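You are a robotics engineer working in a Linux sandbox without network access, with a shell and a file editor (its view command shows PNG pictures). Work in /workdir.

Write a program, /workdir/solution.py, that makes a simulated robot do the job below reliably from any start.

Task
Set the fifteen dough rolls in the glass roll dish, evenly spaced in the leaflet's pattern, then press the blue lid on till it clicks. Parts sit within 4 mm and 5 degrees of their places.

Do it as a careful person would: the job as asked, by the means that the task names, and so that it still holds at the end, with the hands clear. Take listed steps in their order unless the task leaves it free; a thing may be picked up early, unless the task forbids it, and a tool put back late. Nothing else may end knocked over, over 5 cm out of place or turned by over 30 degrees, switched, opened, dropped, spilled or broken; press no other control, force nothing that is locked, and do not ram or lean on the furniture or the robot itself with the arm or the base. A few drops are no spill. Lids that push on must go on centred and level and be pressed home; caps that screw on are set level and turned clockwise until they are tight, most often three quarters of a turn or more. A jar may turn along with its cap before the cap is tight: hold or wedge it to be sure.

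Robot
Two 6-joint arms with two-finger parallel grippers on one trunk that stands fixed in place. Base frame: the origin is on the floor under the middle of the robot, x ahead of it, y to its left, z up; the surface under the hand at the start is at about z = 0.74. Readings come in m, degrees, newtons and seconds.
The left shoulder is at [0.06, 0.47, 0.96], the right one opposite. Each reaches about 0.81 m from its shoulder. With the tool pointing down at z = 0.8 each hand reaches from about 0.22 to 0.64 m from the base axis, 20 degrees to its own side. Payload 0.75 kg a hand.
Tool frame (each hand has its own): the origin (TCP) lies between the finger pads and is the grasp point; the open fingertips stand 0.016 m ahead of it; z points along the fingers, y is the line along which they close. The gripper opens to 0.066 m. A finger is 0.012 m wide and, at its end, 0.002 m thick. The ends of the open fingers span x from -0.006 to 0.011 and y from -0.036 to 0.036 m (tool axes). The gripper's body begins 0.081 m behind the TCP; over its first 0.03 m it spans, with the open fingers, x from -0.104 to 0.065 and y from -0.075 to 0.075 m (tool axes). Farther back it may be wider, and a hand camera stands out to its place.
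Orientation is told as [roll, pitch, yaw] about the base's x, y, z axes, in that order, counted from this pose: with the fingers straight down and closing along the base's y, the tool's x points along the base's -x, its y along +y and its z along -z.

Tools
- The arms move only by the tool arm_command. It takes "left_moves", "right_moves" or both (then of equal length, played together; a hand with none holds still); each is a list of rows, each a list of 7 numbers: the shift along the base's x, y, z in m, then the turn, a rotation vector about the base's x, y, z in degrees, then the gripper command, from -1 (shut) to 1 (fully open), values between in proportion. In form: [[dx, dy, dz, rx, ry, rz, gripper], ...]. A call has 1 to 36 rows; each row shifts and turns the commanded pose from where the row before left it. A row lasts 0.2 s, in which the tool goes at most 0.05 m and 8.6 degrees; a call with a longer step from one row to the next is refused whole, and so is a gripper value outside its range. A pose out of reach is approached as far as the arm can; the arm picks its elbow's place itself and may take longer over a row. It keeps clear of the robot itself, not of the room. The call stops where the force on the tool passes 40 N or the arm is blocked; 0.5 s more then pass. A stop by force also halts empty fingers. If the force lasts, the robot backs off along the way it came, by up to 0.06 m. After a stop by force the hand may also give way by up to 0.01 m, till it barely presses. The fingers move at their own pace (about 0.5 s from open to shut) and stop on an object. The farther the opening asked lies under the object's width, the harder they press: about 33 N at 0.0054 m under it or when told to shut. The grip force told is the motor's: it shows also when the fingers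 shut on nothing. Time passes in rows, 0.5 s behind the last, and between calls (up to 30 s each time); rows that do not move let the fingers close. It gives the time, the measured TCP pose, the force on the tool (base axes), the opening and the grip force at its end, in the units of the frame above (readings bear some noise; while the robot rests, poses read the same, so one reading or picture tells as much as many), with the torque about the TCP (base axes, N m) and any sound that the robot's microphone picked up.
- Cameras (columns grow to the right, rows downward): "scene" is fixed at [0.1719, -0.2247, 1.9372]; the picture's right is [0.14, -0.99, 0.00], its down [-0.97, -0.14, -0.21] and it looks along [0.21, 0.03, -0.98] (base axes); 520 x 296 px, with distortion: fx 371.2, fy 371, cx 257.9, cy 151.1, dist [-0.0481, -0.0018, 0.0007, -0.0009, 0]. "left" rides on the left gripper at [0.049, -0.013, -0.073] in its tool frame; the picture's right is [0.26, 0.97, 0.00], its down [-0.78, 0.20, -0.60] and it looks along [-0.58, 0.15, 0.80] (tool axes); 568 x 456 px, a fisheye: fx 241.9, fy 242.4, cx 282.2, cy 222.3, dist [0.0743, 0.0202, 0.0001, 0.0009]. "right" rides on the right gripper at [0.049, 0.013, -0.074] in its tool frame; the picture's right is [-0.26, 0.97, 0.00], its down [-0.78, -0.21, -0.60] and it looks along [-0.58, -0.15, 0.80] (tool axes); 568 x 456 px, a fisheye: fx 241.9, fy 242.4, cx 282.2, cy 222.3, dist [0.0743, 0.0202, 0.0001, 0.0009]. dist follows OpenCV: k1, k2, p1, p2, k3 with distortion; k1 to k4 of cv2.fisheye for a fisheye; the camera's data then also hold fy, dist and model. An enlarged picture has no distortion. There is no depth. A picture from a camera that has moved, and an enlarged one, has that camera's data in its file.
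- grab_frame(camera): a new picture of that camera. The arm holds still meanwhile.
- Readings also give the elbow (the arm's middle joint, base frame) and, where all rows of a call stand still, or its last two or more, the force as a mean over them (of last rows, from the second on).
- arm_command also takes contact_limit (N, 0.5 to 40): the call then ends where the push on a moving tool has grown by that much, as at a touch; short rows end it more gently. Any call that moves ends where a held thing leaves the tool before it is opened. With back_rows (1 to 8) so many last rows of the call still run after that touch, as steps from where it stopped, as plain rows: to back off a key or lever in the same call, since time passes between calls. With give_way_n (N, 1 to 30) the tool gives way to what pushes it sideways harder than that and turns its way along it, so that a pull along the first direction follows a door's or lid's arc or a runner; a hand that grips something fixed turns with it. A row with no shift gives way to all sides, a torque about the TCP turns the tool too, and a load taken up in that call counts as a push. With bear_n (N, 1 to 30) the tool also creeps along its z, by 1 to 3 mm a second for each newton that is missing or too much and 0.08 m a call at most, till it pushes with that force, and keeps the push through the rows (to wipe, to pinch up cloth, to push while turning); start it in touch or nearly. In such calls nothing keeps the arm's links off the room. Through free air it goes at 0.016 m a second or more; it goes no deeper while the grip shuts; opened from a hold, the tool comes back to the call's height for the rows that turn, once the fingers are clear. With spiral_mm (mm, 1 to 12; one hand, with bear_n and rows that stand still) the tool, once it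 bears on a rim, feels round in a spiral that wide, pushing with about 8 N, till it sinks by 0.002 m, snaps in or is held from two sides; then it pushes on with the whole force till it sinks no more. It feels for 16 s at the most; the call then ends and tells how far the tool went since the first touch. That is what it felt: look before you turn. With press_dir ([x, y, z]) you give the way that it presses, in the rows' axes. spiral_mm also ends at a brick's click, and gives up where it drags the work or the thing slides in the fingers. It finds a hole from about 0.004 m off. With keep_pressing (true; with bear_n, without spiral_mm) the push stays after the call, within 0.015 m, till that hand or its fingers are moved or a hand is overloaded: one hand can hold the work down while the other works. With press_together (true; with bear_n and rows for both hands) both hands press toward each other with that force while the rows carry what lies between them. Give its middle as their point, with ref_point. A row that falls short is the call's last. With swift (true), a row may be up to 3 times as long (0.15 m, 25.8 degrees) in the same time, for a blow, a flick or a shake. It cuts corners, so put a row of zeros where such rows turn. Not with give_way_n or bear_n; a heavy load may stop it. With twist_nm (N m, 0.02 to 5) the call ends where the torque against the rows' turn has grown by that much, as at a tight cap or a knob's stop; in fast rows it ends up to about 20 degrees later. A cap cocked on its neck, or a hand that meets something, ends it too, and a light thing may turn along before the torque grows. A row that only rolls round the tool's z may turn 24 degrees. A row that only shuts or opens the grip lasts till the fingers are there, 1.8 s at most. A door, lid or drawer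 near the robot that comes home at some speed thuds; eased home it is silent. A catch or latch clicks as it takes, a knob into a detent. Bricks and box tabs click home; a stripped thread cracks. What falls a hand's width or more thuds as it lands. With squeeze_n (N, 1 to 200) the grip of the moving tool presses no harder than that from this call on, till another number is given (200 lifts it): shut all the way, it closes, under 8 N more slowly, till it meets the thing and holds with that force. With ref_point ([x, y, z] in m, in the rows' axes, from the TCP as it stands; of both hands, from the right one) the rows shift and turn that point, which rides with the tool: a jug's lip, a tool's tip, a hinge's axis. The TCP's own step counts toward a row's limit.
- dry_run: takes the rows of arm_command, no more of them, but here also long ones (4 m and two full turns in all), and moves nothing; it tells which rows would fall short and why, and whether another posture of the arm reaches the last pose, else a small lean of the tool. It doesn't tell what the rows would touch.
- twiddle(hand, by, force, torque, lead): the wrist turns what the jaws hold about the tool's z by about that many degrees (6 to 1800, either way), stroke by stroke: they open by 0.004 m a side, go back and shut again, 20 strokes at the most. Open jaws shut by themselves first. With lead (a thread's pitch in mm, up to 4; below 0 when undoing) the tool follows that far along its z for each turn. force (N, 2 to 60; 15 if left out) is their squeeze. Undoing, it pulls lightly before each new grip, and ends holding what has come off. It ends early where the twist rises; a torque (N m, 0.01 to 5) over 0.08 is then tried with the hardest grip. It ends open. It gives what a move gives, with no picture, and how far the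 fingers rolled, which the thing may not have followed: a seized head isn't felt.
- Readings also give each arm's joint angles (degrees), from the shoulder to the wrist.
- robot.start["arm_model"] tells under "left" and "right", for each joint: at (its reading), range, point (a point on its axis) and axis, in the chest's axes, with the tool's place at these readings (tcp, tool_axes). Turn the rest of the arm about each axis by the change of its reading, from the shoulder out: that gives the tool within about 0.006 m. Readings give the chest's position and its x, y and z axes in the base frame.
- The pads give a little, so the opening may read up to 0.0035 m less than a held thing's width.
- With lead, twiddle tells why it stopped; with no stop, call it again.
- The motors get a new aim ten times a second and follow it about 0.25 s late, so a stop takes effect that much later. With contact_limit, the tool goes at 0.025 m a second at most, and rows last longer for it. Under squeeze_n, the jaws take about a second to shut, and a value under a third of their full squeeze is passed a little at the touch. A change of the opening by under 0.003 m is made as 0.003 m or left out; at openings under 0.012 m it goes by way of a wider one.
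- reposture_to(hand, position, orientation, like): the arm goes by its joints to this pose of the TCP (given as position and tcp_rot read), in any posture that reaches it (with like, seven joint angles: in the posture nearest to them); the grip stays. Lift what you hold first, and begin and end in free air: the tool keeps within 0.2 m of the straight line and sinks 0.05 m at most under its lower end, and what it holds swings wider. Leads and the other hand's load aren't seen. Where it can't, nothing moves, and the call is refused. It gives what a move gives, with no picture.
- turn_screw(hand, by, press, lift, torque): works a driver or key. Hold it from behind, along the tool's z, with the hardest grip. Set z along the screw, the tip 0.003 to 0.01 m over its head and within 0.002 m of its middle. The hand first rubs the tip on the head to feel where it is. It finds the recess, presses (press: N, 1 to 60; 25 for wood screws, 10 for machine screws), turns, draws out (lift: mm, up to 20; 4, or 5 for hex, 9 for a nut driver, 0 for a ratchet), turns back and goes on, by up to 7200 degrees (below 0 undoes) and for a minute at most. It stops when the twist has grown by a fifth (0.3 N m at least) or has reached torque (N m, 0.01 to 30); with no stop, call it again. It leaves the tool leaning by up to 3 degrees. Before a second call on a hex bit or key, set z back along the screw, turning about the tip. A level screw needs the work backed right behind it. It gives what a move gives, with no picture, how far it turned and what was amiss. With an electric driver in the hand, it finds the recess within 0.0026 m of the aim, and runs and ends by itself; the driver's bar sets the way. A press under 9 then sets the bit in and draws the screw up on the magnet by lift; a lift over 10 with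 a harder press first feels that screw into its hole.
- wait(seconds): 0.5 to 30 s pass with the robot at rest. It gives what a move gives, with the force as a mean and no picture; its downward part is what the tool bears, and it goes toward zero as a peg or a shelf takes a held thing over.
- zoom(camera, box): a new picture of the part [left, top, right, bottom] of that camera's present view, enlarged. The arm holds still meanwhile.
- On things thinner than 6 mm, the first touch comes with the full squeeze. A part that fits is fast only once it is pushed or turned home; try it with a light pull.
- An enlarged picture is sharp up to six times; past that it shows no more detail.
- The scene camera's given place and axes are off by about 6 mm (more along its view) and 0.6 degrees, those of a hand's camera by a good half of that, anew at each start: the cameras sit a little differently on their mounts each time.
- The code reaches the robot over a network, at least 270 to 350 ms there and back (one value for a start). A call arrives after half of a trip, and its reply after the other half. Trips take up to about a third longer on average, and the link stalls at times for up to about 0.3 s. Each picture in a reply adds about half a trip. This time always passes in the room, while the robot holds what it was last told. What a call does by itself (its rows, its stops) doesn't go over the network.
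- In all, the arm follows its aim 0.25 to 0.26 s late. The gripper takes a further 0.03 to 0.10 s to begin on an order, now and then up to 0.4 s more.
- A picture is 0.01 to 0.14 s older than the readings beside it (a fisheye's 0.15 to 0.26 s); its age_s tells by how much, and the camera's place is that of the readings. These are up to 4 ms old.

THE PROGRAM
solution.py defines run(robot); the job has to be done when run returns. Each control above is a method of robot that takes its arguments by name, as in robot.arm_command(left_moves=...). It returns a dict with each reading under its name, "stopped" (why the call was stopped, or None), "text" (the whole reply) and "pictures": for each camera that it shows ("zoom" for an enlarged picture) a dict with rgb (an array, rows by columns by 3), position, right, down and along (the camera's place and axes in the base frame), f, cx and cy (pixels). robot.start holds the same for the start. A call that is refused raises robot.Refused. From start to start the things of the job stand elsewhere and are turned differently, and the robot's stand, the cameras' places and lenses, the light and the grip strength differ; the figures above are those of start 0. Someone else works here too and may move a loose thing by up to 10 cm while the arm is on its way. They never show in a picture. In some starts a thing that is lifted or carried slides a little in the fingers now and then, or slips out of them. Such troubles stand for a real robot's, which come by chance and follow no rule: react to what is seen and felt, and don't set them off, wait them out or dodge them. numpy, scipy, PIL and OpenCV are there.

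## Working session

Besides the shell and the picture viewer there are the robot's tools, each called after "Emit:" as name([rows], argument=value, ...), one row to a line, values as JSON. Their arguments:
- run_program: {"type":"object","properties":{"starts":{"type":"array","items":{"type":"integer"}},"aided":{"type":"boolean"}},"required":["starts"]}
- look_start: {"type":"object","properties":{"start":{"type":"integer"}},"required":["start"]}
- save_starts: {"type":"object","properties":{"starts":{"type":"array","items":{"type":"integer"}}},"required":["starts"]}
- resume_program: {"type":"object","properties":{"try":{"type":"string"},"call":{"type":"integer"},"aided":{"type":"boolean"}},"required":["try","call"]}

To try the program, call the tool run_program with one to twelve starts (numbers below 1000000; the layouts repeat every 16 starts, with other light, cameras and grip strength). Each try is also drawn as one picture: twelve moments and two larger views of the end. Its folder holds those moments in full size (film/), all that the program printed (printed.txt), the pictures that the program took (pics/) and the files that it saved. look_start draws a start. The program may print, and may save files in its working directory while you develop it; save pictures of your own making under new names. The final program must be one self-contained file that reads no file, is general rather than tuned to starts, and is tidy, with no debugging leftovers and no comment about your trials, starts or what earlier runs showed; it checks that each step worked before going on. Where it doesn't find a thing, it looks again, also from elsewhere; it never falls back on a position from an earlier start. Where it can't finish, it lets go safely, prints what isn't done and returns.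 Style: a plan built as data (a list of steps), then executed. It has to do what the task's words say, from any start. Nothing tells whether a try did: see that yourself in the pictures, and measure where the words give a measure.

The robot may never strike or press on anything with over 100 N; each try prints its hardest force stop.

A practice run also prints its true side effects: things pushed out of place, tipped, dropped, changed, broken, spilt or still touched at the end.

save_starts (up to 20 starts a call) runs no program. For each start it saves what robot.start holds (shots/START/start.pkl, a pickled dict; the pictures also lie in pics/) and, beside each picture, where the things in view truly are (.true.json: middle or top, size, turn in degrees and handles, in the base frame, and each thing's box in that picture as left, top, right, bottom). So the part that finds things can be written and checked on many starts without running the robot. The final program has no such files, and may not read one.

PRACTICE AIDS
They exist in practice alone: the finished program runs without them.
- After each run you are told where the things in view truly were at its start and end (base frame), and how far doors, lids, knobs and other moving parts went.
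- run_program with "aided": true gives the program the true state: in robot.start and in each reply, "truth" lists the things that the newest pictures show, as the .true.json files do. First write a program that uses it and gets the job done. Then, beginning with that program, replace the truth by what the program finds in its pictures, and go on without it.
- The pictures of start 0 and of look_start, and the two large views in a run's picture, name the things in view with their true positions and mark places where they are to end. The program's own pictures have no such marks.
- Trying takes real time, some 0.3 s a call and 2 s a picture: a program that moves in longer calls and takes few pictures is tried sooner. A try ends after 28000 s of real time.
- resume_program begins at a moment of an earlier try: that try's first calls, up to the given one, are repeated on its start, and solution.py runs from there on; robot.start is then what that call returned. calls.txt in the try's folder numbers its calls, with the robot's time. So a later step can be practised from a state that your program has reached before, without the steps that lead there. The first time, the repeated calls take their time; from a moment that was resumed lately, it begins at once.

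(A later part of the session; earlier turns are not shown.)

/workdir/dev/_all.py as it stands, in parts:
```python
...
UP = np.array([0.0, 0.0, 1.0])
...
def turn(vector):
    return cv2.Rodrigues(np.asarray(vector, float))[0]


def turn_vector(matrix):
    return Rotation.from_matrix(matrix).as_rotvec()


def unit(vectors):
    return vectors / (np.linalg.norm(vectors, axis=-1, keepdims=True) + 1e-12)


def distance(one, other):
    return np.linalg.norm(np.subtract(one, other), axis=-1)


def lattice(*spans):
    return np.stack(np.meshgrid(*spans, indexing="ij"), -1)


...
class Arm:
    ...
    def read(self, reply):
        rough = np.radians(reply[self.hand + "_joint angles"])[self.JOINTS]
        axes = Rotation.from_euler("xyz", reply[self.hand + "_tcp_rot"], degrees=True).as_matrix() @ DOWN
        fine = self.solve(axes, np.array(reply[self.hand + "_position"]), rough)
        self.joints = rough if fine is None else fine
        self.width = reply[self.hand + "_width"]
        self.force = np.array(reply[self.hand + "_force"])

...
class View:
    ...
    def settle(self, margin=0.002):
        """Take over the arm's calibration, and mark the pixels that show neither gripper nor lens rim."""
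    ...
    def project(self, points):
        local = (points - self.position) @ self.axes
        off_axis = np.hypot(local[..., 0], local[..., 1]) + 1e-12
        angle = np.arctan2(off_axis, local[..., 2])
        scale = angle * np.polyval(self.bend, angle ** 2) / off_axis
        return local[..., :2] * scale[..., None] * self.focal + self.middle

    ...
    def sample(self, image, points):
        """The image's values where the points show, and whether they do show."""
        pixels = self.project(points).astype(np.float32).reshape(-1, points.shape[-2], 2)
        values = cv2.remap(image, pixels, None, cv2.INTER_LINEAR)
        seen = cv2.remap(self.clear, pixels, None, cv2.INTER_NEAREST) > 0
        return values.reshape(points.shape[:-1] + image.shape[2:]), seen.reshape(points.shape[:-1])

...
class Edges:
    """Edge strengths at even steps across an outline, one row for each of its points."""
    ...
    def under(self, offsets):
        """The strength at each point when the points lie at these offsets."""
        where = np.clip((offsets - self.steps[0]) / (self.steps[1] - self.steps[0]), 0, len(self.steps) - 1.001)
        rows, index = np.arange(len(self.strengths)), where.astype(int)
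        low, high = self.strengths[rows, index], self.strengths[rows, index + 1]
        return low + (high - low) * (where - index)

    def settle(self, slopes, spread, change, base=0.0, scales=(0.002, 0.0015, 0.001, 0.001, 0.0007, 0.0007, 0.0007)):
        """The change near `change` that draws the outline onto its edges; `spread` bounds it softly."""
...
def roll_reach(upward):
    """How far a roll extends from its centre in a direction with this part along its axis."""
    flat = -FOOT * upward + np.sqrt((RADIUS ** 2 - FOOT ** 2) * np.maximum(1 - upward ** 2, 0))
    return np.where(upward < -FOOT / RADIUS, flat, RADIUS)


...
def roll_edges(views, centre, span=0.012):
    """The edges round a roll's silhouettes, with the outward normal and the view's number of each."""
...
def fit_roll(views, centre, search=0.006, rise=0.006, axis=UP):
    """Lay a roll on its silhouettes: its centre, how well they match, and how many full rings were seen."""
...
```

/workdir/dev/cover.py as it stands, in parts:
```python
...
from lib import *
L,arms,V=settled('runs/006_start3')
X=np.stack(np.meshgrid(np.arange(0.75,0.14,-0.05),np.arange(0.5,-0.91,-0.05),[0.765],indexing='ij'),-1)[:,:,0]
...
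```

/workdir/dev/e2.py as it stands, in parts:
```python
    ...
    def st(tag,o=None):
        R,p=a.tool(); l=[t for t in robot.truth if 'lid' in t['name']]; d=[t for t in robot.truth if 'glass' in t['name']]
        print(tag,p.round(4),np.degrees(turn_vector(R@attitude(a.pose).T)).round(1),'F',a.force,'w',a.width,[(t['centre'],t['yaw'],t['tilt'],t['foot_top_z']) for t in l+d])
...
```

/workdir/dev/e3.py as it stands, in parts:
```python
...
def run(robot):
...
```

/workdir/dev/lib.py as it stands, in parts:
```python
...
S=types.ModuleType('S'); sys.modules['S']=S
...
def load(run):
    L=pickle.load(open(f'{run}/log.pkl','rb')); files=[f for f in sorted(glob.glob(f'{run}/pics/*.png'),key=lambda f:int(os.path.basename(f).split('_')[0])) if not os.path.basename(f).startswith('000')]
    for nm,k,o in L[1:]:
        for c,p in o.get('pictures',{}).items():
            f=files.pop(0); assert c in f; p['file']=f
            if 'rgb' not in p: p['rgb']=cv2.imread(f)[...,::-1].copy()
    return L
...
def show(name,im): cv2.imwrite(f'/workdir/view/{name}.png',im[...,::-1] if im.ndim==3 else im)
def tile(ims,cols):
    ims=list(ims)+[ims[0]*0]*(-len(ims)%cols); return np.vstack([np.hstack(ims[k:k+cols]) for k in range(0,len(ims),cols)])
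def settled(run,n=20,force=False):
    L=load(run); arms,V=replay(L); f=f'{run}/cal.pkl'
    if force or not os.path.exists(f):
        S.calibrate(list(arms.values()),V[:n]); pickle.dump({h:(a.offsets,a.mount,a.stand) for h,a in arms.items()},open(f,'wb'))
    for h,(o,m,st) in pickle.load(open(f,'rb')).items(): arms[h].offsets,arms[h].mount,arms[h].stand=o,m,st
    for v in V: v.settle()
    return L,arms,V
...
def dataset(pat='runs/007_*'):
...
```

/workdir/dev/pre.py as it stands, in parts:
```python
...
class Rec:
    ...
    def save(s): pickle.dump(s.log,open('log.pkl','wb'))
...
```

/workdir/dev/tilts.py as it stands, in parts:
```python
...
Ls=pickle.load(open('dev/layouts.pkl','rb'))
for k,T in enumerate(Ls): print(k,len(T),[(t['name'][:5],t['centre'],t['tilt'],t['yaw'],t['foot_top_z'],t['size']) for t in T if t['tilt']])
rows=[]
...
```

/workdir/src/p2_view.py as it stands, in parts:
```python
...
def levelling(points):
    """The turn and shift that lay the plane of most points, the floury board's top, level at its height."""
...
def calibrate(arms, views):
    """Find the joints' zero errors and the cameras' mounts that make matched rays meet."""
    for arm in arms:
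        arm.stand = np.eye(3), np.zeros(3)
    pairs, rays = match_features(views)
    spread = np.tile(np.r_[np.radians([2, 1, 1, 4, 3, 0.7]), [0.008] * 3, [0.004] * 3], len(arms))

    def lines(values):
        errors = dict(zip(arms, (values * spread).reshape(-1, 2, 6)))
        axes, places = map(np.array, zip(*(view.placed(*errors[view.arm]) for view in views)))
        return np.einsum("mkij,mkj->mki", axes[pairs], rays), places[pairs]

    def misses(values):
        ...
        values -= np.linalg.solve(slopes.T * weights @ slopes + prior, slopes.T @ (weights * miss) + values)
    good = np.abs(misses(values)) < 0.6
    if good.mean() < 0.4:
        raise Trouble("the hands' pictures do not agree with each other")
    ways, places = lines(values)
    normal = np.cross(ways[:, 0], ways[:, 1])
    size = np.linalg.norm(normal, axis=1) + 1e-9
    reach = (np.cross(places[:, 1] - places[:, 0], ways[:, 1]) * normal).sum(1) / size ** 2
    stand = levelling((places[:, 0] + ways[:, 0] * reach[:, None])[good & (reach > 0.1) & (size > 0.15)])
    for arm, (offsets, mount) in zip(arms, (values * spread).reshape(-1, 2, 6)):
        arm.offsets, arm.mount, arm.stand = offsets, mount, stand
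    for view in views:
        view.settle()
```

View /workdir/view/a.png

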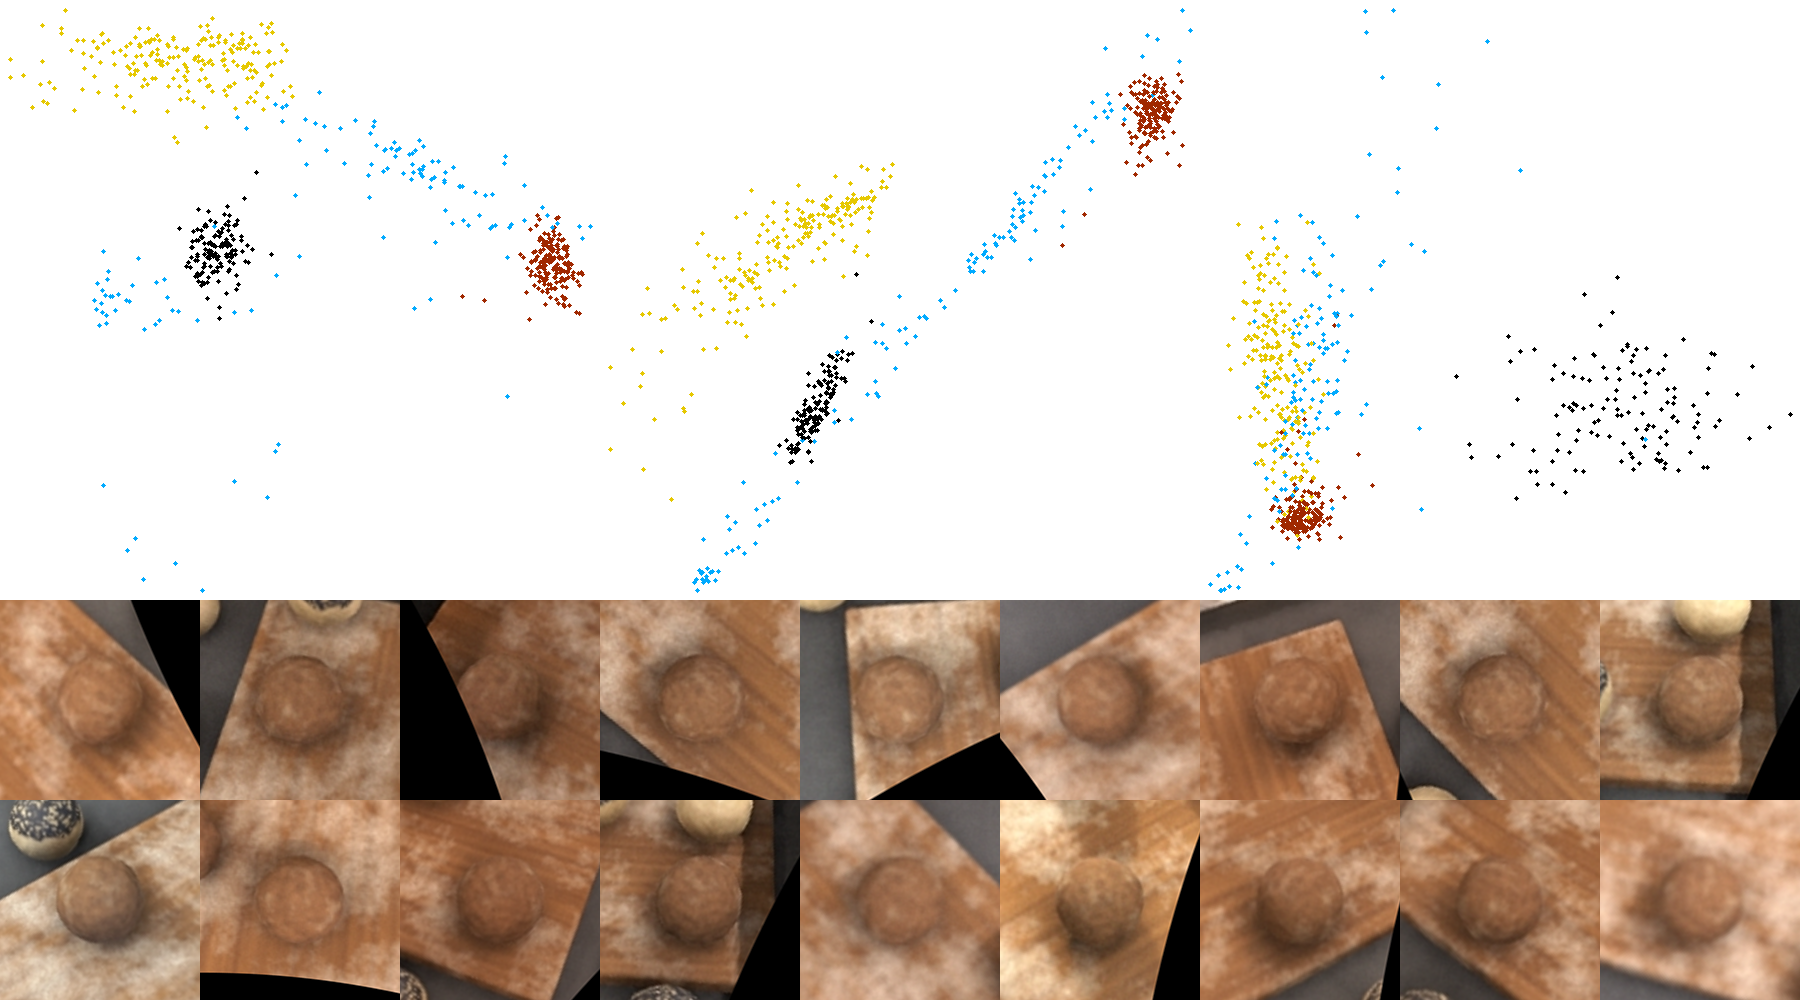

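```bash
cd /workdir && cat > src/p4_rims.py <<'E'


# ------------------------------------------------------------ dish and lid

@dataclass
class Placement:
    """Where a flat thing is: its axes, with x along its length, and its middle."""

    axes: np.ndarray
    middle: np.ndarray

    @property
    def yaw(self):
        return np.arctan2(self.axes[1, 0], self.axes[0, 0])

    def changed(self, change):
        return Placement(turn(change[3:]) @ self.axes, self.middle + change[:3])

    def local(self, points):
        return (points - self.middle) @ self.axes

    def world(self, points):
        return points @ self.axes.T + self.middle


class Rim:
    """The outer edge of the dish or the lid, which is brighter inside than outside in `shade`.

    A camera outside of it sees the edge's underside at `low`; any other sees its top at `high`.
    """

    QUARTER = np.array([(196.7, 0), (196.2, 15), (195.2, 30), (193, 46), (189.5, 62), (185.4, 76), (179.2, 88.5),
                        (173, 96.2), (160.3, 107.2), (154.3, 112), (145.8, 116.3), (135, 118.7), (120, 119)]) / 1000

    def __init__(self, wider, low, high, shade, faint):
        half = np.r_[self.QUARTER, self.QUARTER[::-1] * [-1, 1]]
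        corners = np.r_[half, half[-2::-1] * [1, -1]]
        lengths = np.r_[0, np.cumsum(distance(corners[1:], corners[:-1]))]
        spots = np.linspace(0, lengths[-1], 160, endpoint=False)
        points = np.c_[np.interp(spots, lengths, corners[:, 0]), np.interp(spots, lengths, corners[:, 1]), 0 * spots]
        self.tangents = unit(np.roll(points, -1, 0) - np.roll(points, 1, 0))
        self.normals = np.cross(self.tangents, UP)
        self.points = points + wider * self.normals
        self.low, self.high, self.shade, self.faint = low, high, np.float32(shade), faint

    def edges(self, views, placement, span):
        """The edges across the outline, and how each point moves across it as the thing shifts and turns."""
        steps = np.arange(-span, span + 1e-6, 0.0005)
        strengths, slopes = [np.zeros((0, len(steps)))], [np.zeros((0, 6))]
        for view in views:
            outside = ((placement.local(view.position) - self.points) * self.normals).sum(1) > 0
            points = placement.world(self.points + np.where(outside, self.low, self.high)[:, None] * UP)
            sight = points - view.position
            outward = unit(np.cross(sight, self.tangents @ placement.axes.T))
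            rise, seen = view.slopes(view.tone @ self.shade, points, outward, steps)
            shown = seen[:, np.abs(steps) < 0.003].all(1) & (distance(sight, 0) < 0.45) & (unit(sight)[:, 2] < -0.3)
            drop = -ndimage.gaussian_filter1d(rise, 1.0, axis=1)
            strengths.append((drop / (np.abs(drop).max(1, keepdims=True) + self.faint))[shown])
            slopes.append(np.c_[outward, np.cross(points - placement.middle, outward)][shown])
        return Edges(np.vstack(strengths), steps), np.vstack(slopes)

    def fit(self, views, placement, search=0.006, rise=0.0005, tilt=0.0005):
        """Lay the outline on its edges: the placement, how well they match, and how many full outlines were seen."""
        spread = np.array([search, search, rise, tilt, tilt, search / 0.2])
        for span, grid in ((0.006 + 2 * search, np.linspace(-1, 1, 9)), (0.006, [0.0])):
            edges, slopes = self.edges(views, placement, span)
            if not len(slopes):
                return placement, 0.0, 0.0
            changes = lattice(grid, grid, [0], [0], [0], grid).reshape(-1, 6) * spread
            change = edges.settle(slopes, spread, changes[edges.under(changes @ slopes.T).mean(1).argmax()])
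            placement = placement.changed(change)
        return placement, edges.under(slopes @ change).mean(), len(slopes) / len(self.points)

    def find(self, views, height):
        """Search the whole table for the thing standing level at this height."""
        cell = 0.003
        ground = lattice(np.arange(0.05, 0.85, cell), np.arange(-1.1, 0.6, cell), [height + self.high])[:, :, 0]
        total, count = 0.0, 0.0
        for view in views:
            shade = view.tone @ self.shade
            detail, seen = view.sample(np.tanh((shade - cv2.GaussianBlur(shade, (0, 0), 4)) / self.faint / 3), ground)
            seen &= distance(ground, view.position) < 0.45
            total, count = total + detail * seen, count + seen
        detail, finds = np.float32(total / (count + 1)), []
        for yaw in np.radians(np.arange(0, 180, 2)):
            axes, stencil = turn(UP * yaw), np.zeros((151, 151), np.float32)
            for sign in (1, -1):
                cells = np.round((self.points - sign * cell * self.normals) @ axes.T / cell).astype(int) + 75
                np.add.at(stencil, (cells[:, 0], cells[:, 1]), sign)
            match = cv2.filter2D(detail, -1, stencil, borderType=cv2.BORDER_CONSTANT)
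            spot = ground.reshape(-1, 3)[match.argmax()]
            finds.append((match.max(), Placement(axes, np.r_[spot[:2], height])))
        return self.fit(views, max(finds, key=lambda find: find[0])[1], rise=0.002, tilt=0.003)


DISH = Rim(wider=0.0, low=-0.003, high=0.0, shade=[0.3, 0.4, 0.3], faint=0.012)
LID = Rim(wider=0.004, low=0.0, high=0.012, shade=[-1.0, 0.0, 1.0], faint=0.03)
E
cat > dev/t5.py <<'E'
import sys,time; sys.path.insert(0,'dev')
from lib import *
DS=dataset(); out=[]
for d in DS:
    t0=time.time(); P,s,n=S.DISH.find(d.V[:20],S.DISH_RIM); t1=time.time(); D=d.L[0][2]['truth'][0]
    c=d.R@np.r_[D['centre'][:2],0.795]+d.sh; yaw=D['yaw']+np.degrees(np.arctan2(d.R[1,0],d.R[0,0]))
    Q,s2,n2=S.LID.find(d.V[:20],S.TABLE); out.append((P,Q))
    print(d.run[-7:],'%.1fs'%(t1-t0),((P.middle-c)*1000).round(1),'yaw %.1f'%((np.degrees(P.yaw)-yaw+90)%180-90),'z %.4f'%P.middle[2],np.degrees(P.axes[2,:2]).round(2),'%.2f %.1f'%(s,n),'| lid',Q.middle.round(4),'%.0f'%np.degrees(Q.yaw),np.degrees(Q.axes[2,:2]).round(2),'%.2f %.1f'%(s2,n2))
    r=[S.DISH.fit([v],P,0.004) for v in d.V[20:]]
    print('     ',*['%s %.2f %.2f %.2f;'%(((p.middle-P.middle)[:2]*1000).round(1),np.degrees(p.yaw-P.yaw),s,n) for p,s,n in r])
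pickle.dump(out,open('dev/rims.pkl','wb'))
E
python3 dev/t5.py
```

```text
start32 1.1s [ 0.1 -0.7 -0.2] yaw -0.0 z 0.7951 [-0.08 -0.03] 0.72 5.8 | lid [ 0.382  -0.6284  0.7407] 1 [-0.03 -0.15] 0.64 2.1
      [ 0.2 -0.3] -0.07 0.86 0.75; [0.4 0.2] 0.02 0.88 0.29; [ 0.2 -0.1] 0.09 0.78 0.53; [0.  0.1] -0.10 0.80 0.49;
start33 1.0s [-0.   0.6 -0.7] yaw -0.3 z 0.7941 [-0.03  0.01] 0.72 6.1 | lid [ 0.4583 -0.5656  0.7385] 179 [-0.01  0.16] 0.61 2.5
      [0.5 0. ] -0.10 0.84 0.76; [-0.2  0.1] -0.05 0.80 0.28; [ 0.4 -0.3] -0.01 0.78 0.53; [0.1 0.3] -0.06 0.78 0.46;
start34 1.0s [ 0.3 -0.4 -1.9] yaw 0.5 z 0.7926 [ 0.16 -0.09] 0.63 5.0 | lid [ 0.4178 -0.7279  0.7352] -1 [ 0.02 -0.07] 0.78 1.6
      [ 0.1 -0.1] 0.03 0.84 0.74; [0.  0.7] -0.05 0.84 0.28; [0.3 0.1] -0.02 0.73 0.51; [0.1 0.5] -0.12 0.84 0.51;
start37 1.0s [-0.   1.3 -0.7] yaw 0.2 z 0.7948 [-0.16  0.02] 0.62 6.3 | lid [ 0.4746 -0.568   0.7395] 0 [ 0.04 -0.11] 0.57 2.5
      [-0.4 -0.9] -0.16 0.79 0.76; [-0.  -0.4] 0.07 0.90 0.31; [-0.1 -0.2] 0.07 0.75 0.54; [ 0.4 -0.5] -0.03 0.64 0.47;
start38 0.9s [-0.3  0.7 -0.7] yaw 0.2 z 0.7937 [0.05 0.01] 0.66 5.8 | lid [ 0.4603 -0.7282  0.7383] 26 [-0.01 -0.11] 0.78 1.3
      [-0.4 -0. ] 0.00 0.78 0.77; [-0.4  0.2] 0.18 0.84 0.29; [-0.1 -0.3] -0.01 0.85 0.57; [0.2 0.2] 0.07 0.78 0.46;
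start39 1.0s [-0.5 -1.2  0.6] yaw 0.3 z 0.7947 [ 0.07 -0.02] 0.70 5.9 | lid [ 0.3928 -0.6237  0.7381] 175 [0.03 0.15] 0.72 2.1
      [ 0.2 -0.5] 0.03 0.76 0.73; [-0.4  0.7] -0.06 0.88 0.30; [ 0.2 -0.1] -0.21 0.85 0.49; [0.1 1. ] -0.05 0.85 0.50;
start40 0.9s [0.  0.7 0.6] yaw -0.1 z 0.7960 [-0.27 -0.05] 0.68 5.2 | lid [ 0.3947 -0.7266  0.7413] 176 [-0.02  0.1 ] 0.75 1.6
      [-0.2 -0.5] -0.11 0.88 0.75; [0.  0.2] -0.07 0.89 0.29; [0.6 0.2] -0.07 0.76 0.53; [ 0.5 -0.1] -0.10 0.84 0.49;
start41 0.9s [-0.3 -0.8 -0. ] yaw -0.1 z 0.7953 [-0.   -0.08] 0.59 7.1 | lid [ 0.4414 -0.5357  0.7403] 164 [-0.08  0.13] 0.59 2.8
      [0.1 0.2] -0.03 0.81 0.76; [-0.2  0.4] 0.12 0.73 0.31; [ 0.3 -0.1] -0.02 0.78 0.57; [-0.1  0.1] 0.09 0.66 0.53;
start42 0.9s [0.1 0.2 0.9] yaw 0.2 z 0.7947 [-0.02  0.  ] 0.60 6.7 | lid [ 0.3871 -0.5741  0.7395] 1 [-0.06 -0.2 ] 0.67 2.5
      [ 0.1 -0.3] -0.05 0.73 0.76; [-0.1  0.4] 0.12 0.89 0.32; [0.5 0.1] 0.24 0.73 0.54; [0.4 0.2] 0.04 0.75 0.51;
start43 1.0s [-0.8  2.   0.4] yaw -0.4 z 0.7949 [-0.25 -0.03] 0.66 6.1 | lid [ 0.479  -0.6673  0.7414] 10 [ 0.04 -0.11] 0.77 1.7
      [-0.3 -0.2] -0.09 0.71 0.74; [0.1 0.4] -0.05 0.86 0.32; [ 0.1 -0.2] 0.09 0.85 0.54; [0.5 0.4] 0.02 0.75 0.47;
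start44 0.9s [-0.5 -1.   1. ] yaw -0.2 z 0.7957 [ 0.15 -0.02] 0.56 6.4 | lid [ 0.4226 -0.5337  0.7396] 178 [-0.01  0.13] 0.63 2.6
      [-1.   0.9] -0.02 0.71 0.74; [-0.6  0.8] 0.21 0.82 0.31; [-0.6  1.5] 0.14 0.80 0.54; [-0.3  0.7] 0.19 0.73 0.46;
start45 0.9s [-0.5 -0.6 -0.1] yaw -0.1 z 0.7942 [ 0.01 -0.01] 0.67 6.0 | lid [ 0.3    -0.6243  0.7388] 91 [-0.18  0.06] 0.72 1.9
      [-0.1  0. ] -0.01 0.69 0.74; [-0.1  0.3] 0.00 0.89 0.29; [0.4 0.3] -0.11 0.88 0.51; [0.4 0.3] 0.01 0.74 0.44;
```

```bash
cd /workdir && cat > dev/t6.py <<'E'
import sys,time; sys.path.insert(0,'dev')
from lib import *
DS=dataset(); PQ=pickle.load(open('dev/rims.pkl','rb'))
L,arms,V6=settled('runs/006_start3'); Q6=S.LID.find(V6[:20],S.TABLE)[0]; P6=S.DISH.find(V6[:20],S.DISH_RIM)[0]
Qon=S.LID.fit(V6[-3:],S.Placement(P6.axes,P6.middle-S.UP*0.01),rise=0.003)[0]; print('on dish',(Qon.middle-P6.middle)*1000)
def study(rim,sets):
  for it in range(3):
    A=[];b=[];idx=[]
    for V,P in sets:
        P=rim.fit(V,P,0.003,rise=0.0008,tilt=0.001)[0]
        for view in V:
            outside = ((P.local(view.position) - rim.points) * rim.normals).sum(1) > 0
            pts = P.world(rim.points + np.where(outside, rim.low, rim.high)[:, None] * S.UP); sight=pts-view.position
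            n=S.unit(np.cross(sight,rim.tangents@P.axes.T)); steps=np.arange(-.005,.00501,.00025)
            r,seen=view.slopes(view.tone@rim.shade,pts,n,steps); r=-cv2.GaussianBlur(r,(0,1),2); ok=seen.all(1)&(np.linalg.norm(sight,axis=1)<0.4)&(r.max(1)>rim.faint)&(S.unit(sight)[:,2]<-0.3)
            o=steps[r.argmax(1)]; ok&=np.abs(o)<0.004; h=(n*(rim.normals@P.axes.T)).sum(1)
            A.append(np.c_[h,n[:,2]*outside,n[:,2]*~outside,np.ones(len(n))][ok]); b.append(o[ok]); idx.append(np.arange(160)[ok])
    A=np.vstack(A);b=np.concatenate(b);idx=np.concatenate(idx)
    c=np.linalg.lstsq(A[:,:3],b,rcond=None)[0]; c4=np.linalg.lstsq(A,b,rcond=None)[0]; print((c*1000).round(2),'rms',(1000*(b-A[:,:3]@c).std()).round(2),(c4*1000).round(2),(1000*(b-A@c4).std()).round(2))
    rim.points=rim.points+c[0]*rim.normals; rim.low+=c[1]; rim.high+=c[2]
  print(rim.points[0],rim.low,rim.high); q=np.minimum(idx%80,80-idx%80); print(np.array([np.median(b[q==k])*1000 for k in range(0,41,2)]).round(1))
study(S.LID,[(d.V,pq[1]) for d,pq in zip(DS,PQ)]+[(V6[:23],Q6)]*4+[(V6[-3:],Qon)]*3)
study(S.DISH,[(d.V,pq[0]) for d,pq in zip(DS,PQ)])
Q=S.LID.fit(V6[:23],Q6,rise=0.002)[0]; print(Q.middle); v=V6[22]; H=S.Placement(v.tool_axes.T@Q.axes,v.tool_axes.T@(Q.middle-v.tool_point))
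for v in V6[22:-3]:
    g=S.Placement(v.tool_axes@H.axes,v.tool_axes@H.middle+v.tool_point); p,s,n=S.LID.fit([v],g,0.005,rise=0.005,tilt=0.03)
    t=[x for x in v.truth if 'lid' in x['name']][0]
    print(v.n,((p.middle-g.middle)@g.axes*1000).round(1),np.degrees(S.turn_vector(g.axes.T@p.axes)).round(1),'%.2f %.2f'%(s,n),p.middle.round(4),np.degrees(p.axes[2,:2]).round(2),t['centre'],t['foot_top_z'])
E
python3 dev/t6.py
```

```text
on dish [-0.9944  0.599  -8.8211]
[ 1.15  1.39 -1.23] rms 1.07 [-5.83  5.12 -5.09  7.72] 1.03
[ 0.56  0.38 -0.47] rms 0.94 [-6.9   4.31 -4.52  8.21] 0.89
[ 0.2   0.08 -0.07] rms 0.9 [-7.66  4.21 -4.32  8.64] 0.84
[0.2026 0.     0.    ] 0.0018547264718802342 0.010224659643203285
[-0.5 -0.2  0.   0.3  0.5  0.8  1.   0.8  0.8  0.5  0.6  0.3  0.3  0.   0.   0.   0.   0.   0.   0.  -0.2]
[-0.21  0.69  0.12] rms 0.87 [-3.47  2.66 -1.85  3.7 ] 0.85
[-0.01  0.51 -0.15] rms 0.87 [-3.38  2.56 -2.19  3.83] 0.86
[ 0.01  0.29 -0.17] rms 0.88 [-3.43  2.38 -2.26  3.91] 0.86
[0.1965 0.     0.    ] -0.0015079449602154653 -0.00019044821555540056
[0.  0.  0.  0.3 0.  0.  0.3 0.3 0.3 0.  0.3 0.  0.  0.  0.  0.  0.  0.  0.  0.  0. ]
[ 0.4567 -0.6466  0.7346]
50 [-1.2  0.1  0.3] [-0.2  0.5  0.2] 0.72 0.31 [ 0.4579 -0.6467  0.7349] [-0.56 -0.2 ] [0.46, -0.645, 0.766] [0.74, 0.792]
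52 [-1.2 -2.7  1.5] [-0.5  0.4 -0. ] 0.76 0.27 [ 0.4575 -0.6444  0.7348] [-0.5  -0.39] [0.46, -0.643, 0.766] [0.74, 0.792]
54 [-1.7 -1.9  1.8] [-0.3  0.8 -0.1] 0.76 0.27 [ 0.4582 -0.6422  0.7634] [-0.58 -0.62] [0.461, -0.64, 0.795] [0.768, 0.821]
56 [-1.  -2.6  1.1] [-0.5  0.3 -0.3] 0.79 0.27 [ 0.4569 -0.6463  0.8476] [-0.52 -0.19] [0.459, -0.643, 0.879] [0.851, 0.907]
59 [-1.  -3.1  2.2] [-0.6  0.7  0. ] 0.76 0.26 [ 0.3588 -0.2479  0.8479] [-0.94  0.08] [0.362, -0.245, 0.875] [0.848, 0.903]
64 [-1.1 -2.7  1.7] [-0.6  1.   0.2] 0.78 0.26 [ 0.3568 -0.248   0.8059] [-1.28  0.04] [0.36, -0.245, 0.834] [0.806, 0.861]
66 [-1.  -2.7  2.2] [-0.6  1.   0. ] 0.80 0.27 [ 0.355  -0.2485  0.8003] [-1.07 -0.51] [0.358, -0.246, 0.828] [0.8, 0.856]
68 [-1.  -3.1  2.3] [-0.7  0.9 -0.1] 0.80 0.25 [ 0.3558 -0.2485  0.7958] [-1.12 -0.53] [0.359, -0.246, 0.823] [0.794, 0.852]
70 [-1.  -2.9  2.3] [-0.6  0.9 -0.2] 0.79 0.25 [ 0.356  -0.2477  0.7916] [-1.1  -0.48] [0.359, -0.245, 0.819] [0.79, 0.848]
72 [-0.9 -3.2  2.3] [-0.7  0.6 -0.2] 0.80 0.25 [ 0.3547 -0.2485  0.7878] [-0.76 -0.65] [0.358, -0.246, 0.815] [0.787, 0.843]
74 [-1.  -2.   2.3] [-0.3  0.5 -0.2] 0.80 0.26 [ 0.3549 -0.2486  0.785 ] [-0.62 -0.2 ] [0.357, -0.246, 0.813] [0.787, 0.839]
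76 [-1.  -2.2  2.4] [-0.4  0.5 -0.2] 0.80 0.26 [ 0.3548 -0.2485  0.785 ] [-0.63 -0.15] [0.357, -0.246, 0.813] [0.787, 0.839]
78 [-0.7 -2.2  2.3] [-0.4  0.4 -0.2] 0.80 0.26 [ 0.3551 -0.2485  0.7847] [-0.6  -0.08] [0.358, -0.245, 0.812] [0.786, 0.839]
80 [-0.8 -2.6  5.3] [-0.4  0.4 -0.1] 0.78 0.26 [ 0.3544 -0.248   0.7838] [-0.63 -0.02] [0.357, -0.246, 0.811] [0.785, 0.838]
82 [-0.1 -1.8 -2. ] [-0.5  0.2 -0.1] 0.32 0.26 [ 0.3556 -0.2469  0.7714] [-0.64 -0.01] [0.357, -0.246, 0.811] [0.785, 0.838]
```

```bash
cd /workdir && sed -i 's/^DISH = Rim.*/DISH = Rim(wider=0.0, low=-0.0015, high=0.0, shade=[0.3, 0.4, 0.3], faint=0.012)/; s/^LID = Rim.*/LID = Rim(wider=0.006, low=0.002, high=0.010, shade=[-1.0, 0.0, 1.0], faint=0.03)/' src/p4_rims.py && cat > dev/t7.py <<'E'
import sys,time; sys.path.insert(0,'dev')
from lib import *
DS=dataset()
k=np.arange(300); z=1-2*k/299; AX=np.c_[np.sqrt(1-z*z)*np.cos(k*2.39996),np.sqrt(1-z*z)*np.sin(k*2.39996),z]
def axis(V,c):
    e,n,_=S.roll_edges(V,c); g=np.array([-1.5,-.75,0,.75,1.5])*0.001; G=S.lattice(g,g,np.arange(-3,3.1,1)*0.001).reshape(-1,3); sh=G@n.T
    sc=np.array([e.under(S.roll_reach(n@a)+sh).mean(1).max() for a in AX]); return sc
for d in DS:
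    row=[]
    for t in d.T:
        c=S.fit_roll(d.V[:20],t['p'])[0]; sc=axis(d.V[:20],c); a=AX[sc.argmax()]; tilt=np.degrees(np.arccos(a[2]))
        if t['tilt']: print('   TILTED',t['kind'],t['tilt'],t['yaw'],'est',tilt.round(),np.degrees(np.arctan2(a[1],a[0])).round(),'gain %.3f'%(sc.max()-sc[z>0.85].max()),'z %.4f'%c[2],'near-best spread',np.degrees(np.arccos((AX[sc>sc.max()-0.01]@a).clip(-1,1))).max().round())
        else: row.append('%s%d/%.3f/%.1f'%(t['kind'][0],tilt,sc.max()-sc[z>0.85].max(),(c[2]-t['c'][2])*1000))
    print(d.run[-7:],*[r for r in row if float(r.split('/')[1])>0 or abs(float(r.split('/')[2]))>1.8])
E
time python3 dev/t7.py
```

```text
start32 w173/0.002/0.4 p67/0.014/0.1 p87/0.021/-0.2 r166/0.001/0.1 p120/0.003/0.9 p111/0.014/-0.7
   TILTED rye 28 136.0 est 24.0 -12.0 gain 0.000 z 0.7610 near-best spread 11.0
start33 p66/0.013/-0.9 r76/0.010/-0.2 w42/0.001/0.4 p74/0.024/-0.9 p107/0.008/0.7 p71/0.002/-0.5
start34 p141/0.004/0.2 p116/0.018/-0.1 w43/0.002/0.2 p122/0.014/-0.3 w32/0.005/0.4 r124/0.006/-0.1
   TILTED poppy 23 -119.0 est 31.0 8.0 gain 0.000 z 0.7593 near-best spread 11.0
   TILTED rye 163 5.0 est 167.0 -115.0 gain 0.014 z 0.7617 near-best spread 23.0
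start37 p117/0.015/-0.3 r75/0.016/-0.2 w89/0.001/0.6 p74/0.030/-0.7 r54/0.002/0.0 w42/0.005/0.7 w166/0.003/0.2 p163/0.002/-0.8
start38 r50/0.002/0.6 p69/0.016/-0.3 w56/0.001/0.5 w39/0.001/0.1 r75/0.003/-0.0
start39 w45/0.001/0.2 p36/0.001/0.4 r72/0.013/0.6 p135/0.007/-0.1 r73/0.010/-0.4 p124/0.007/0.2 w35/0.003/0.4 p66/0.011/0.4
start40 r130/0.005/-0.5 p125/0.009/0.6 w40/0.003/1.2 p66/0.032/-0.4 p68/0.007/0.3 w32/0.001/0.4 r78/0.002/0.5 w157/0.001/0.3
   TILTED white 26 -99.0 est 31.0 8.0 gain 0.000 z 0.7619 near-best spread 18.0
   TILTED rye 117 95.0 est 19.0 20.0 gain 0.000 z 0.7620 near-best spread 27.0
start41 r84/0.007/0.1 p132/0.012/-0.0 r80/0.004/0.0 p67/0.001/-0.7 p130/0.014/0.4 p66/0.014/-0.3 r32/0.001/0.9
start42 p105/0.007/-0.0 r92/0.015/0.4 p71/0.041/-1.0 r73/0.008/-0.4 p50/0.008/-0.5 r76/0.001/-0.4 w86/0.002/0.1 p118/0.009/-0.2
start43 p113/0.020/0.4 r113/0.002/0.4 w166/0.002/0.5 p74/0.037/-0.8 p152/0.001/-0.1 w35/0.007/0.5 p166/0.001/0.4 r73/0.010/0.2
start44 r135/0.006/-0.2 w46/0.002/0.7 p108/0.017/-0.3 p124/0.019/0.1 p115/0.008/-0.9 w160/0.002/0.1 w152/0.001/0.4 p98/0.014/0.9
start45 w38/0.012/-0.2 r100/0.044/-0.6 p120/0.015/-0.2 r66/0.012/-0.2 p105/0.006/-0.0 p130/0.008/0.7
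real	0m32.270s
user	0m41.678s
sys	0m1.169s
```

```bash
cd /workdir && python3 - <<'E'
s=open('src/p2_view.py').read()
s=s.replace('''that make matched rays meet."""''','''that make matched rays meet.

    Returns the points in which the rays meet.
    """''')
s=s.replace('''    stand = levelling((places[:, 0] + ways[:, 0] * reach[:, None])[good & (reach > 0.1) & (size > 0.15)])
''','''    points = (places[:, 0] + ways[:, 0] * reach[:, None])[good & (reach > 0.1) & (size > 0.15)]
    stand = levelling(points)
''')
s+="    return points @ stand[0].T + stand[1]\n"
open('src/p2_view.py','w').write(s)
s=open('dev/lib.py').read()
s=s.replace("S.calibrate(list(arms.values()),V[:n]); pickle","np.save(f'{run}/points.npy',S.calibrate(list(arms.values()),V[:n])); pickle")
open('dev/lib.py','w').write(s)
E
rm runs/*/cal.pkl; cat > dev/t8.py <<'E'
import sys,time; sys.path.insert(0,'dev')
from lib import *
DS=dataset(); ims=[]; bs=[]
for d in DS:
    X=np.load(d.run+'/points.npy'); X=X[(X[:,2]>0.80)&(X[:,2]<1.05)&(X[:,0]>0.5)&(X[:,0]<1.0)]; rng=np.random.default_rng(0)
    tr=X[rng.integers(len(X),size=(400,3))]; n=S.unit(np.cross(tr[:,1]-tr[:,0],tr[:,2]-tr[:,0])); inl=(np.abs(np.einsum('kij,kj->ki',X-tr[:,:1],n))<0.003)&(np.abs(n).sum(1)>.5)[:,None]
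    Y=X[inl[inl.sum(1).argmax()]]; m=Y.mean(0); n=np.linalg.svd(Y-m)[2][2]; n*=np.sign(n[2]); r=S.unit(np.cross(S.UP,n)); u=np.cross(n,r); foot=m-u*(m[2]-0.74)/u[2]
    print(d.run[-7:],len(X),len(Y),'lean %.1f'%np.degrees(np.arcsin(n[2])),'yaw %.1f'%np.degrees(np.arctan2(-n[1],-n[0])),foot.round(3),d.L[0][2]['truth'][0]['centre'])
    G=foot+np.arange(-.33,.33,.0015)[None,:,None]*r+np.arange(.36,-.02,-.0015)[:,None,None]*u; st=[]
    for v in d.V[:20]:
        I,seen=v.sample(v.rgb,G); seen&=(S.unit(v.position-G)@n>0.45)&(S.distance(G,v.position)<0.55); st.append(np.where(seen[...,None],I,np.nan))
    ims.append(np.nan_to_num(np.nanmedian(st,0)).astype(np.uint8))
    G=S.lattice(np.arange(.75,.1,-.0015),np.arange(.6,-.35,-.0015),[0.752])[:,:,0]; st=[]
    if len(bs)<6:
      for v in d.V[:20]:
        I,seen=v.sample(v.rgb,G); seen&=(S.distance(G,v.position)<0.5); st.append(np.where(seen[...,None],I,np.nan))
      bs.append(np.nan_to_num(np.nanmedian(st,0)).astype(np.uint8))
show('a',tile(ims,4)); show('b',tile(bs,3))
E
python3 dev/t8.py 2>&1 | grep -v -i 'warn\|nanmedian'
```

```text
start32 241 212 lean 30.3 yaw -2.7 [ 0.65  -0.165  0.74 ] [0.353, -0.263, 0.767]
start33 225 196 lean 30.2 yaw -4.1 [ 0.622 -0.156  0.74 ] [0.337, -0.216, 0.767]
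start34 80 65 lean 30.2 yaw -1.9 [ 0.655 -0.336  0.74 ] [0.366, -0.363, 0.767]
start37 133 105 lean 30.5 yaw 1.4 [ 0.709 -0.282  0.74 ] [0.408, -0.213, 0.767]
start38 115 101 lean 30.1 yaw 3.7 [ 0.626 -0.279  0.74 ] [0.333, -0.3, 0.767]
start39 196 168 lean 30.1 yaw -6.2 [ 0.636 -0.304  0.74 ] [0.365, -0.247, 0.767]
start40 67 49 lean 30.3 yaw -4.3 [ 0.65  -0.333  0.74 ] [0.357, -0.36, 0.767]
start41 235 187 lean 29.7 yaw 8.2 [ 0.641 -0.069  0.74 ] [0.375, -0.15, 0.767]
start42 206 172 lean 30.4 yaw 3.4 [ 0.636 -0.222  0.74 ] [0.37, -0.199, 0.767]
start43 114 90 lean 30.2 yaw -2.8 [ 0.626 -0.11   0.74 ] [0.339, -0.246, 0.767]
start44 231 191 lean 30.4 yaw 0.2 [ 0.627 -0.175  0.74 ] [0.326, -0.152, 0.767]
start45 176 159 lean 29.8 yaw 0.1 [ 0.582 -0.263  0.74 ] [0.325, -0.2, 0.767]
```

View /workdir/view/a.png

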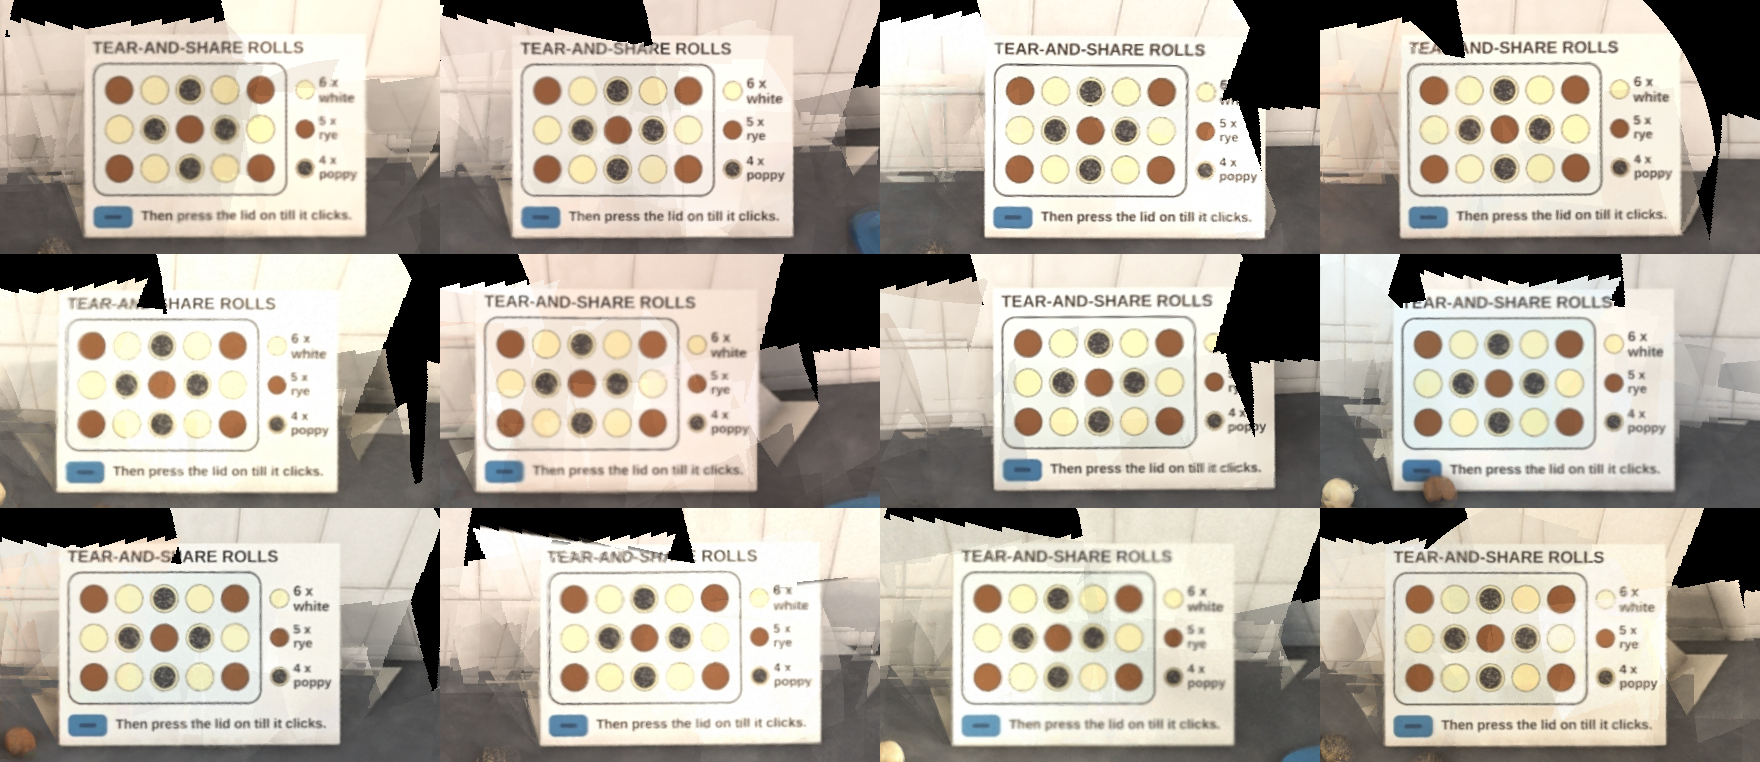

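View /workdir/view/b.png

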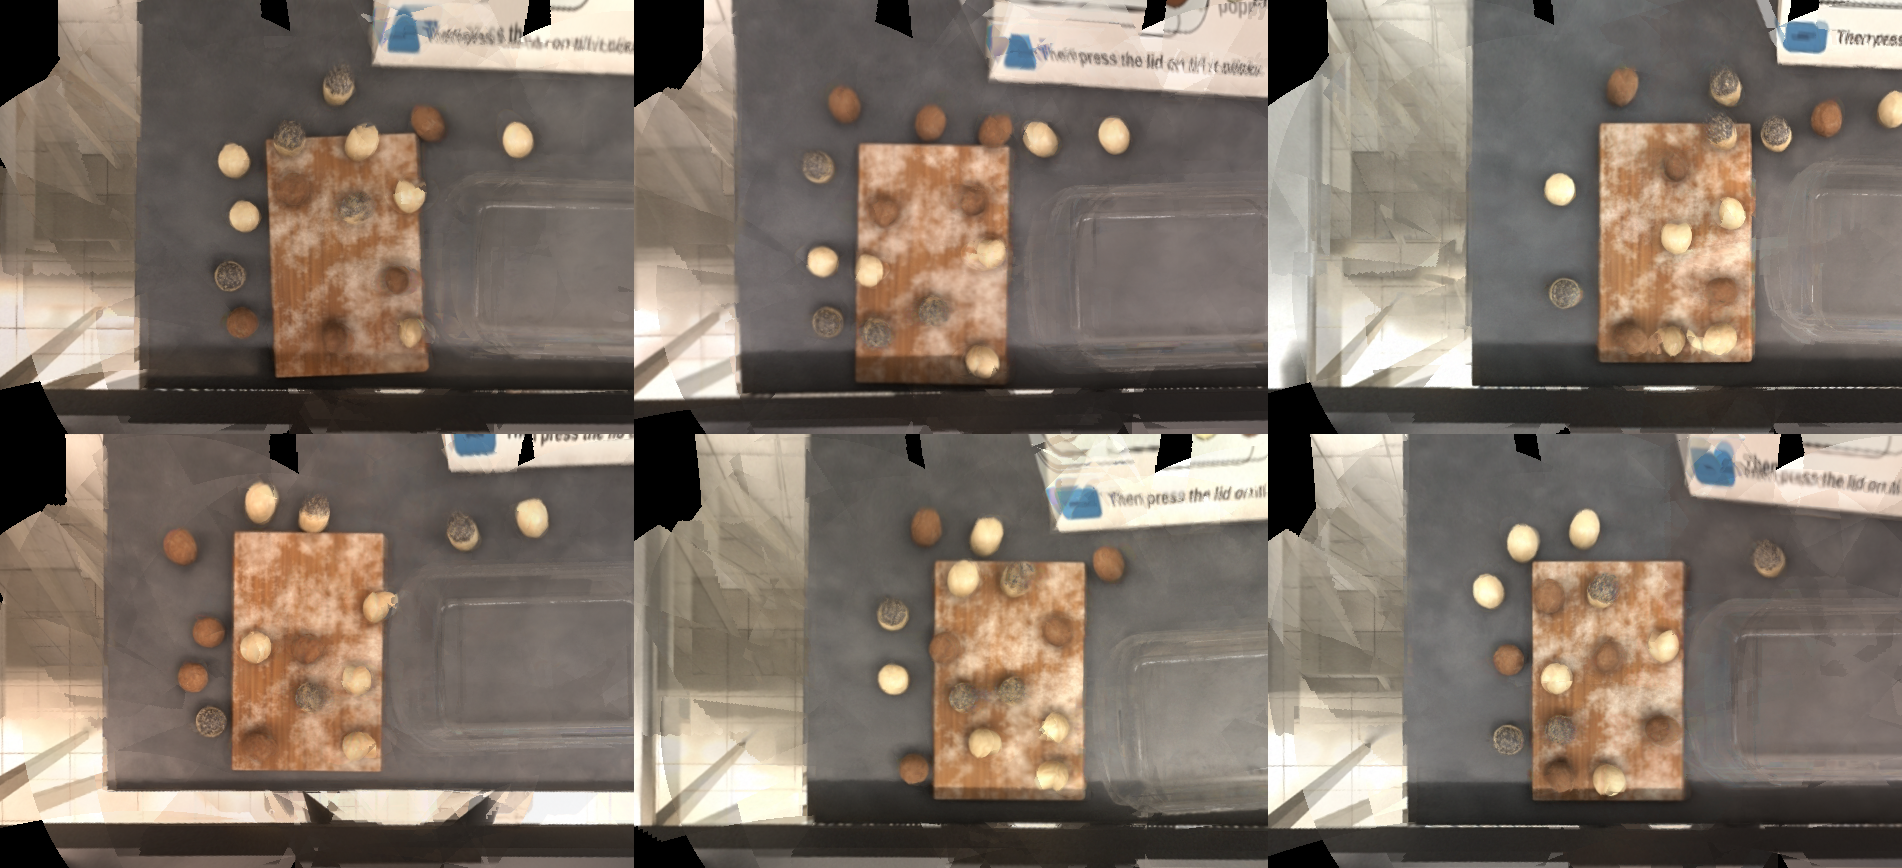

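```bash
cd /workdir && cat > dev/t9.py <<'E'
import sys,time; sys.path.insert(0,'dev')
from lib import *
DS=dataset(); ims=[]
for d in [DS[11],DS[3],DS[2]]:
    for k in (17,18):
        v=d.V[k]; im=cv2.resize((255*(v.rgb/255)**0.6).astype(np.uint8)[:300],None,fx=1.6,fy=1.6,interpolation=cv2.INTER_CUBIC)
        for x,z,col in ((0.18,0.833,(255,0,0)),(0.18,0.74,(0,255,0))):
            for p in v.project(S.lattice([x],np.arange(-0.7,0.1,0.03),[z]).reshape(-1,3)): cv2.circle(im,tuple(int(q) for q in (p+.5)*1.6),2,col,-1)
        ims.append(im)
show('a',tile(ims,2))
E
python3 dev/t9.py
```

```text
(no output)
```

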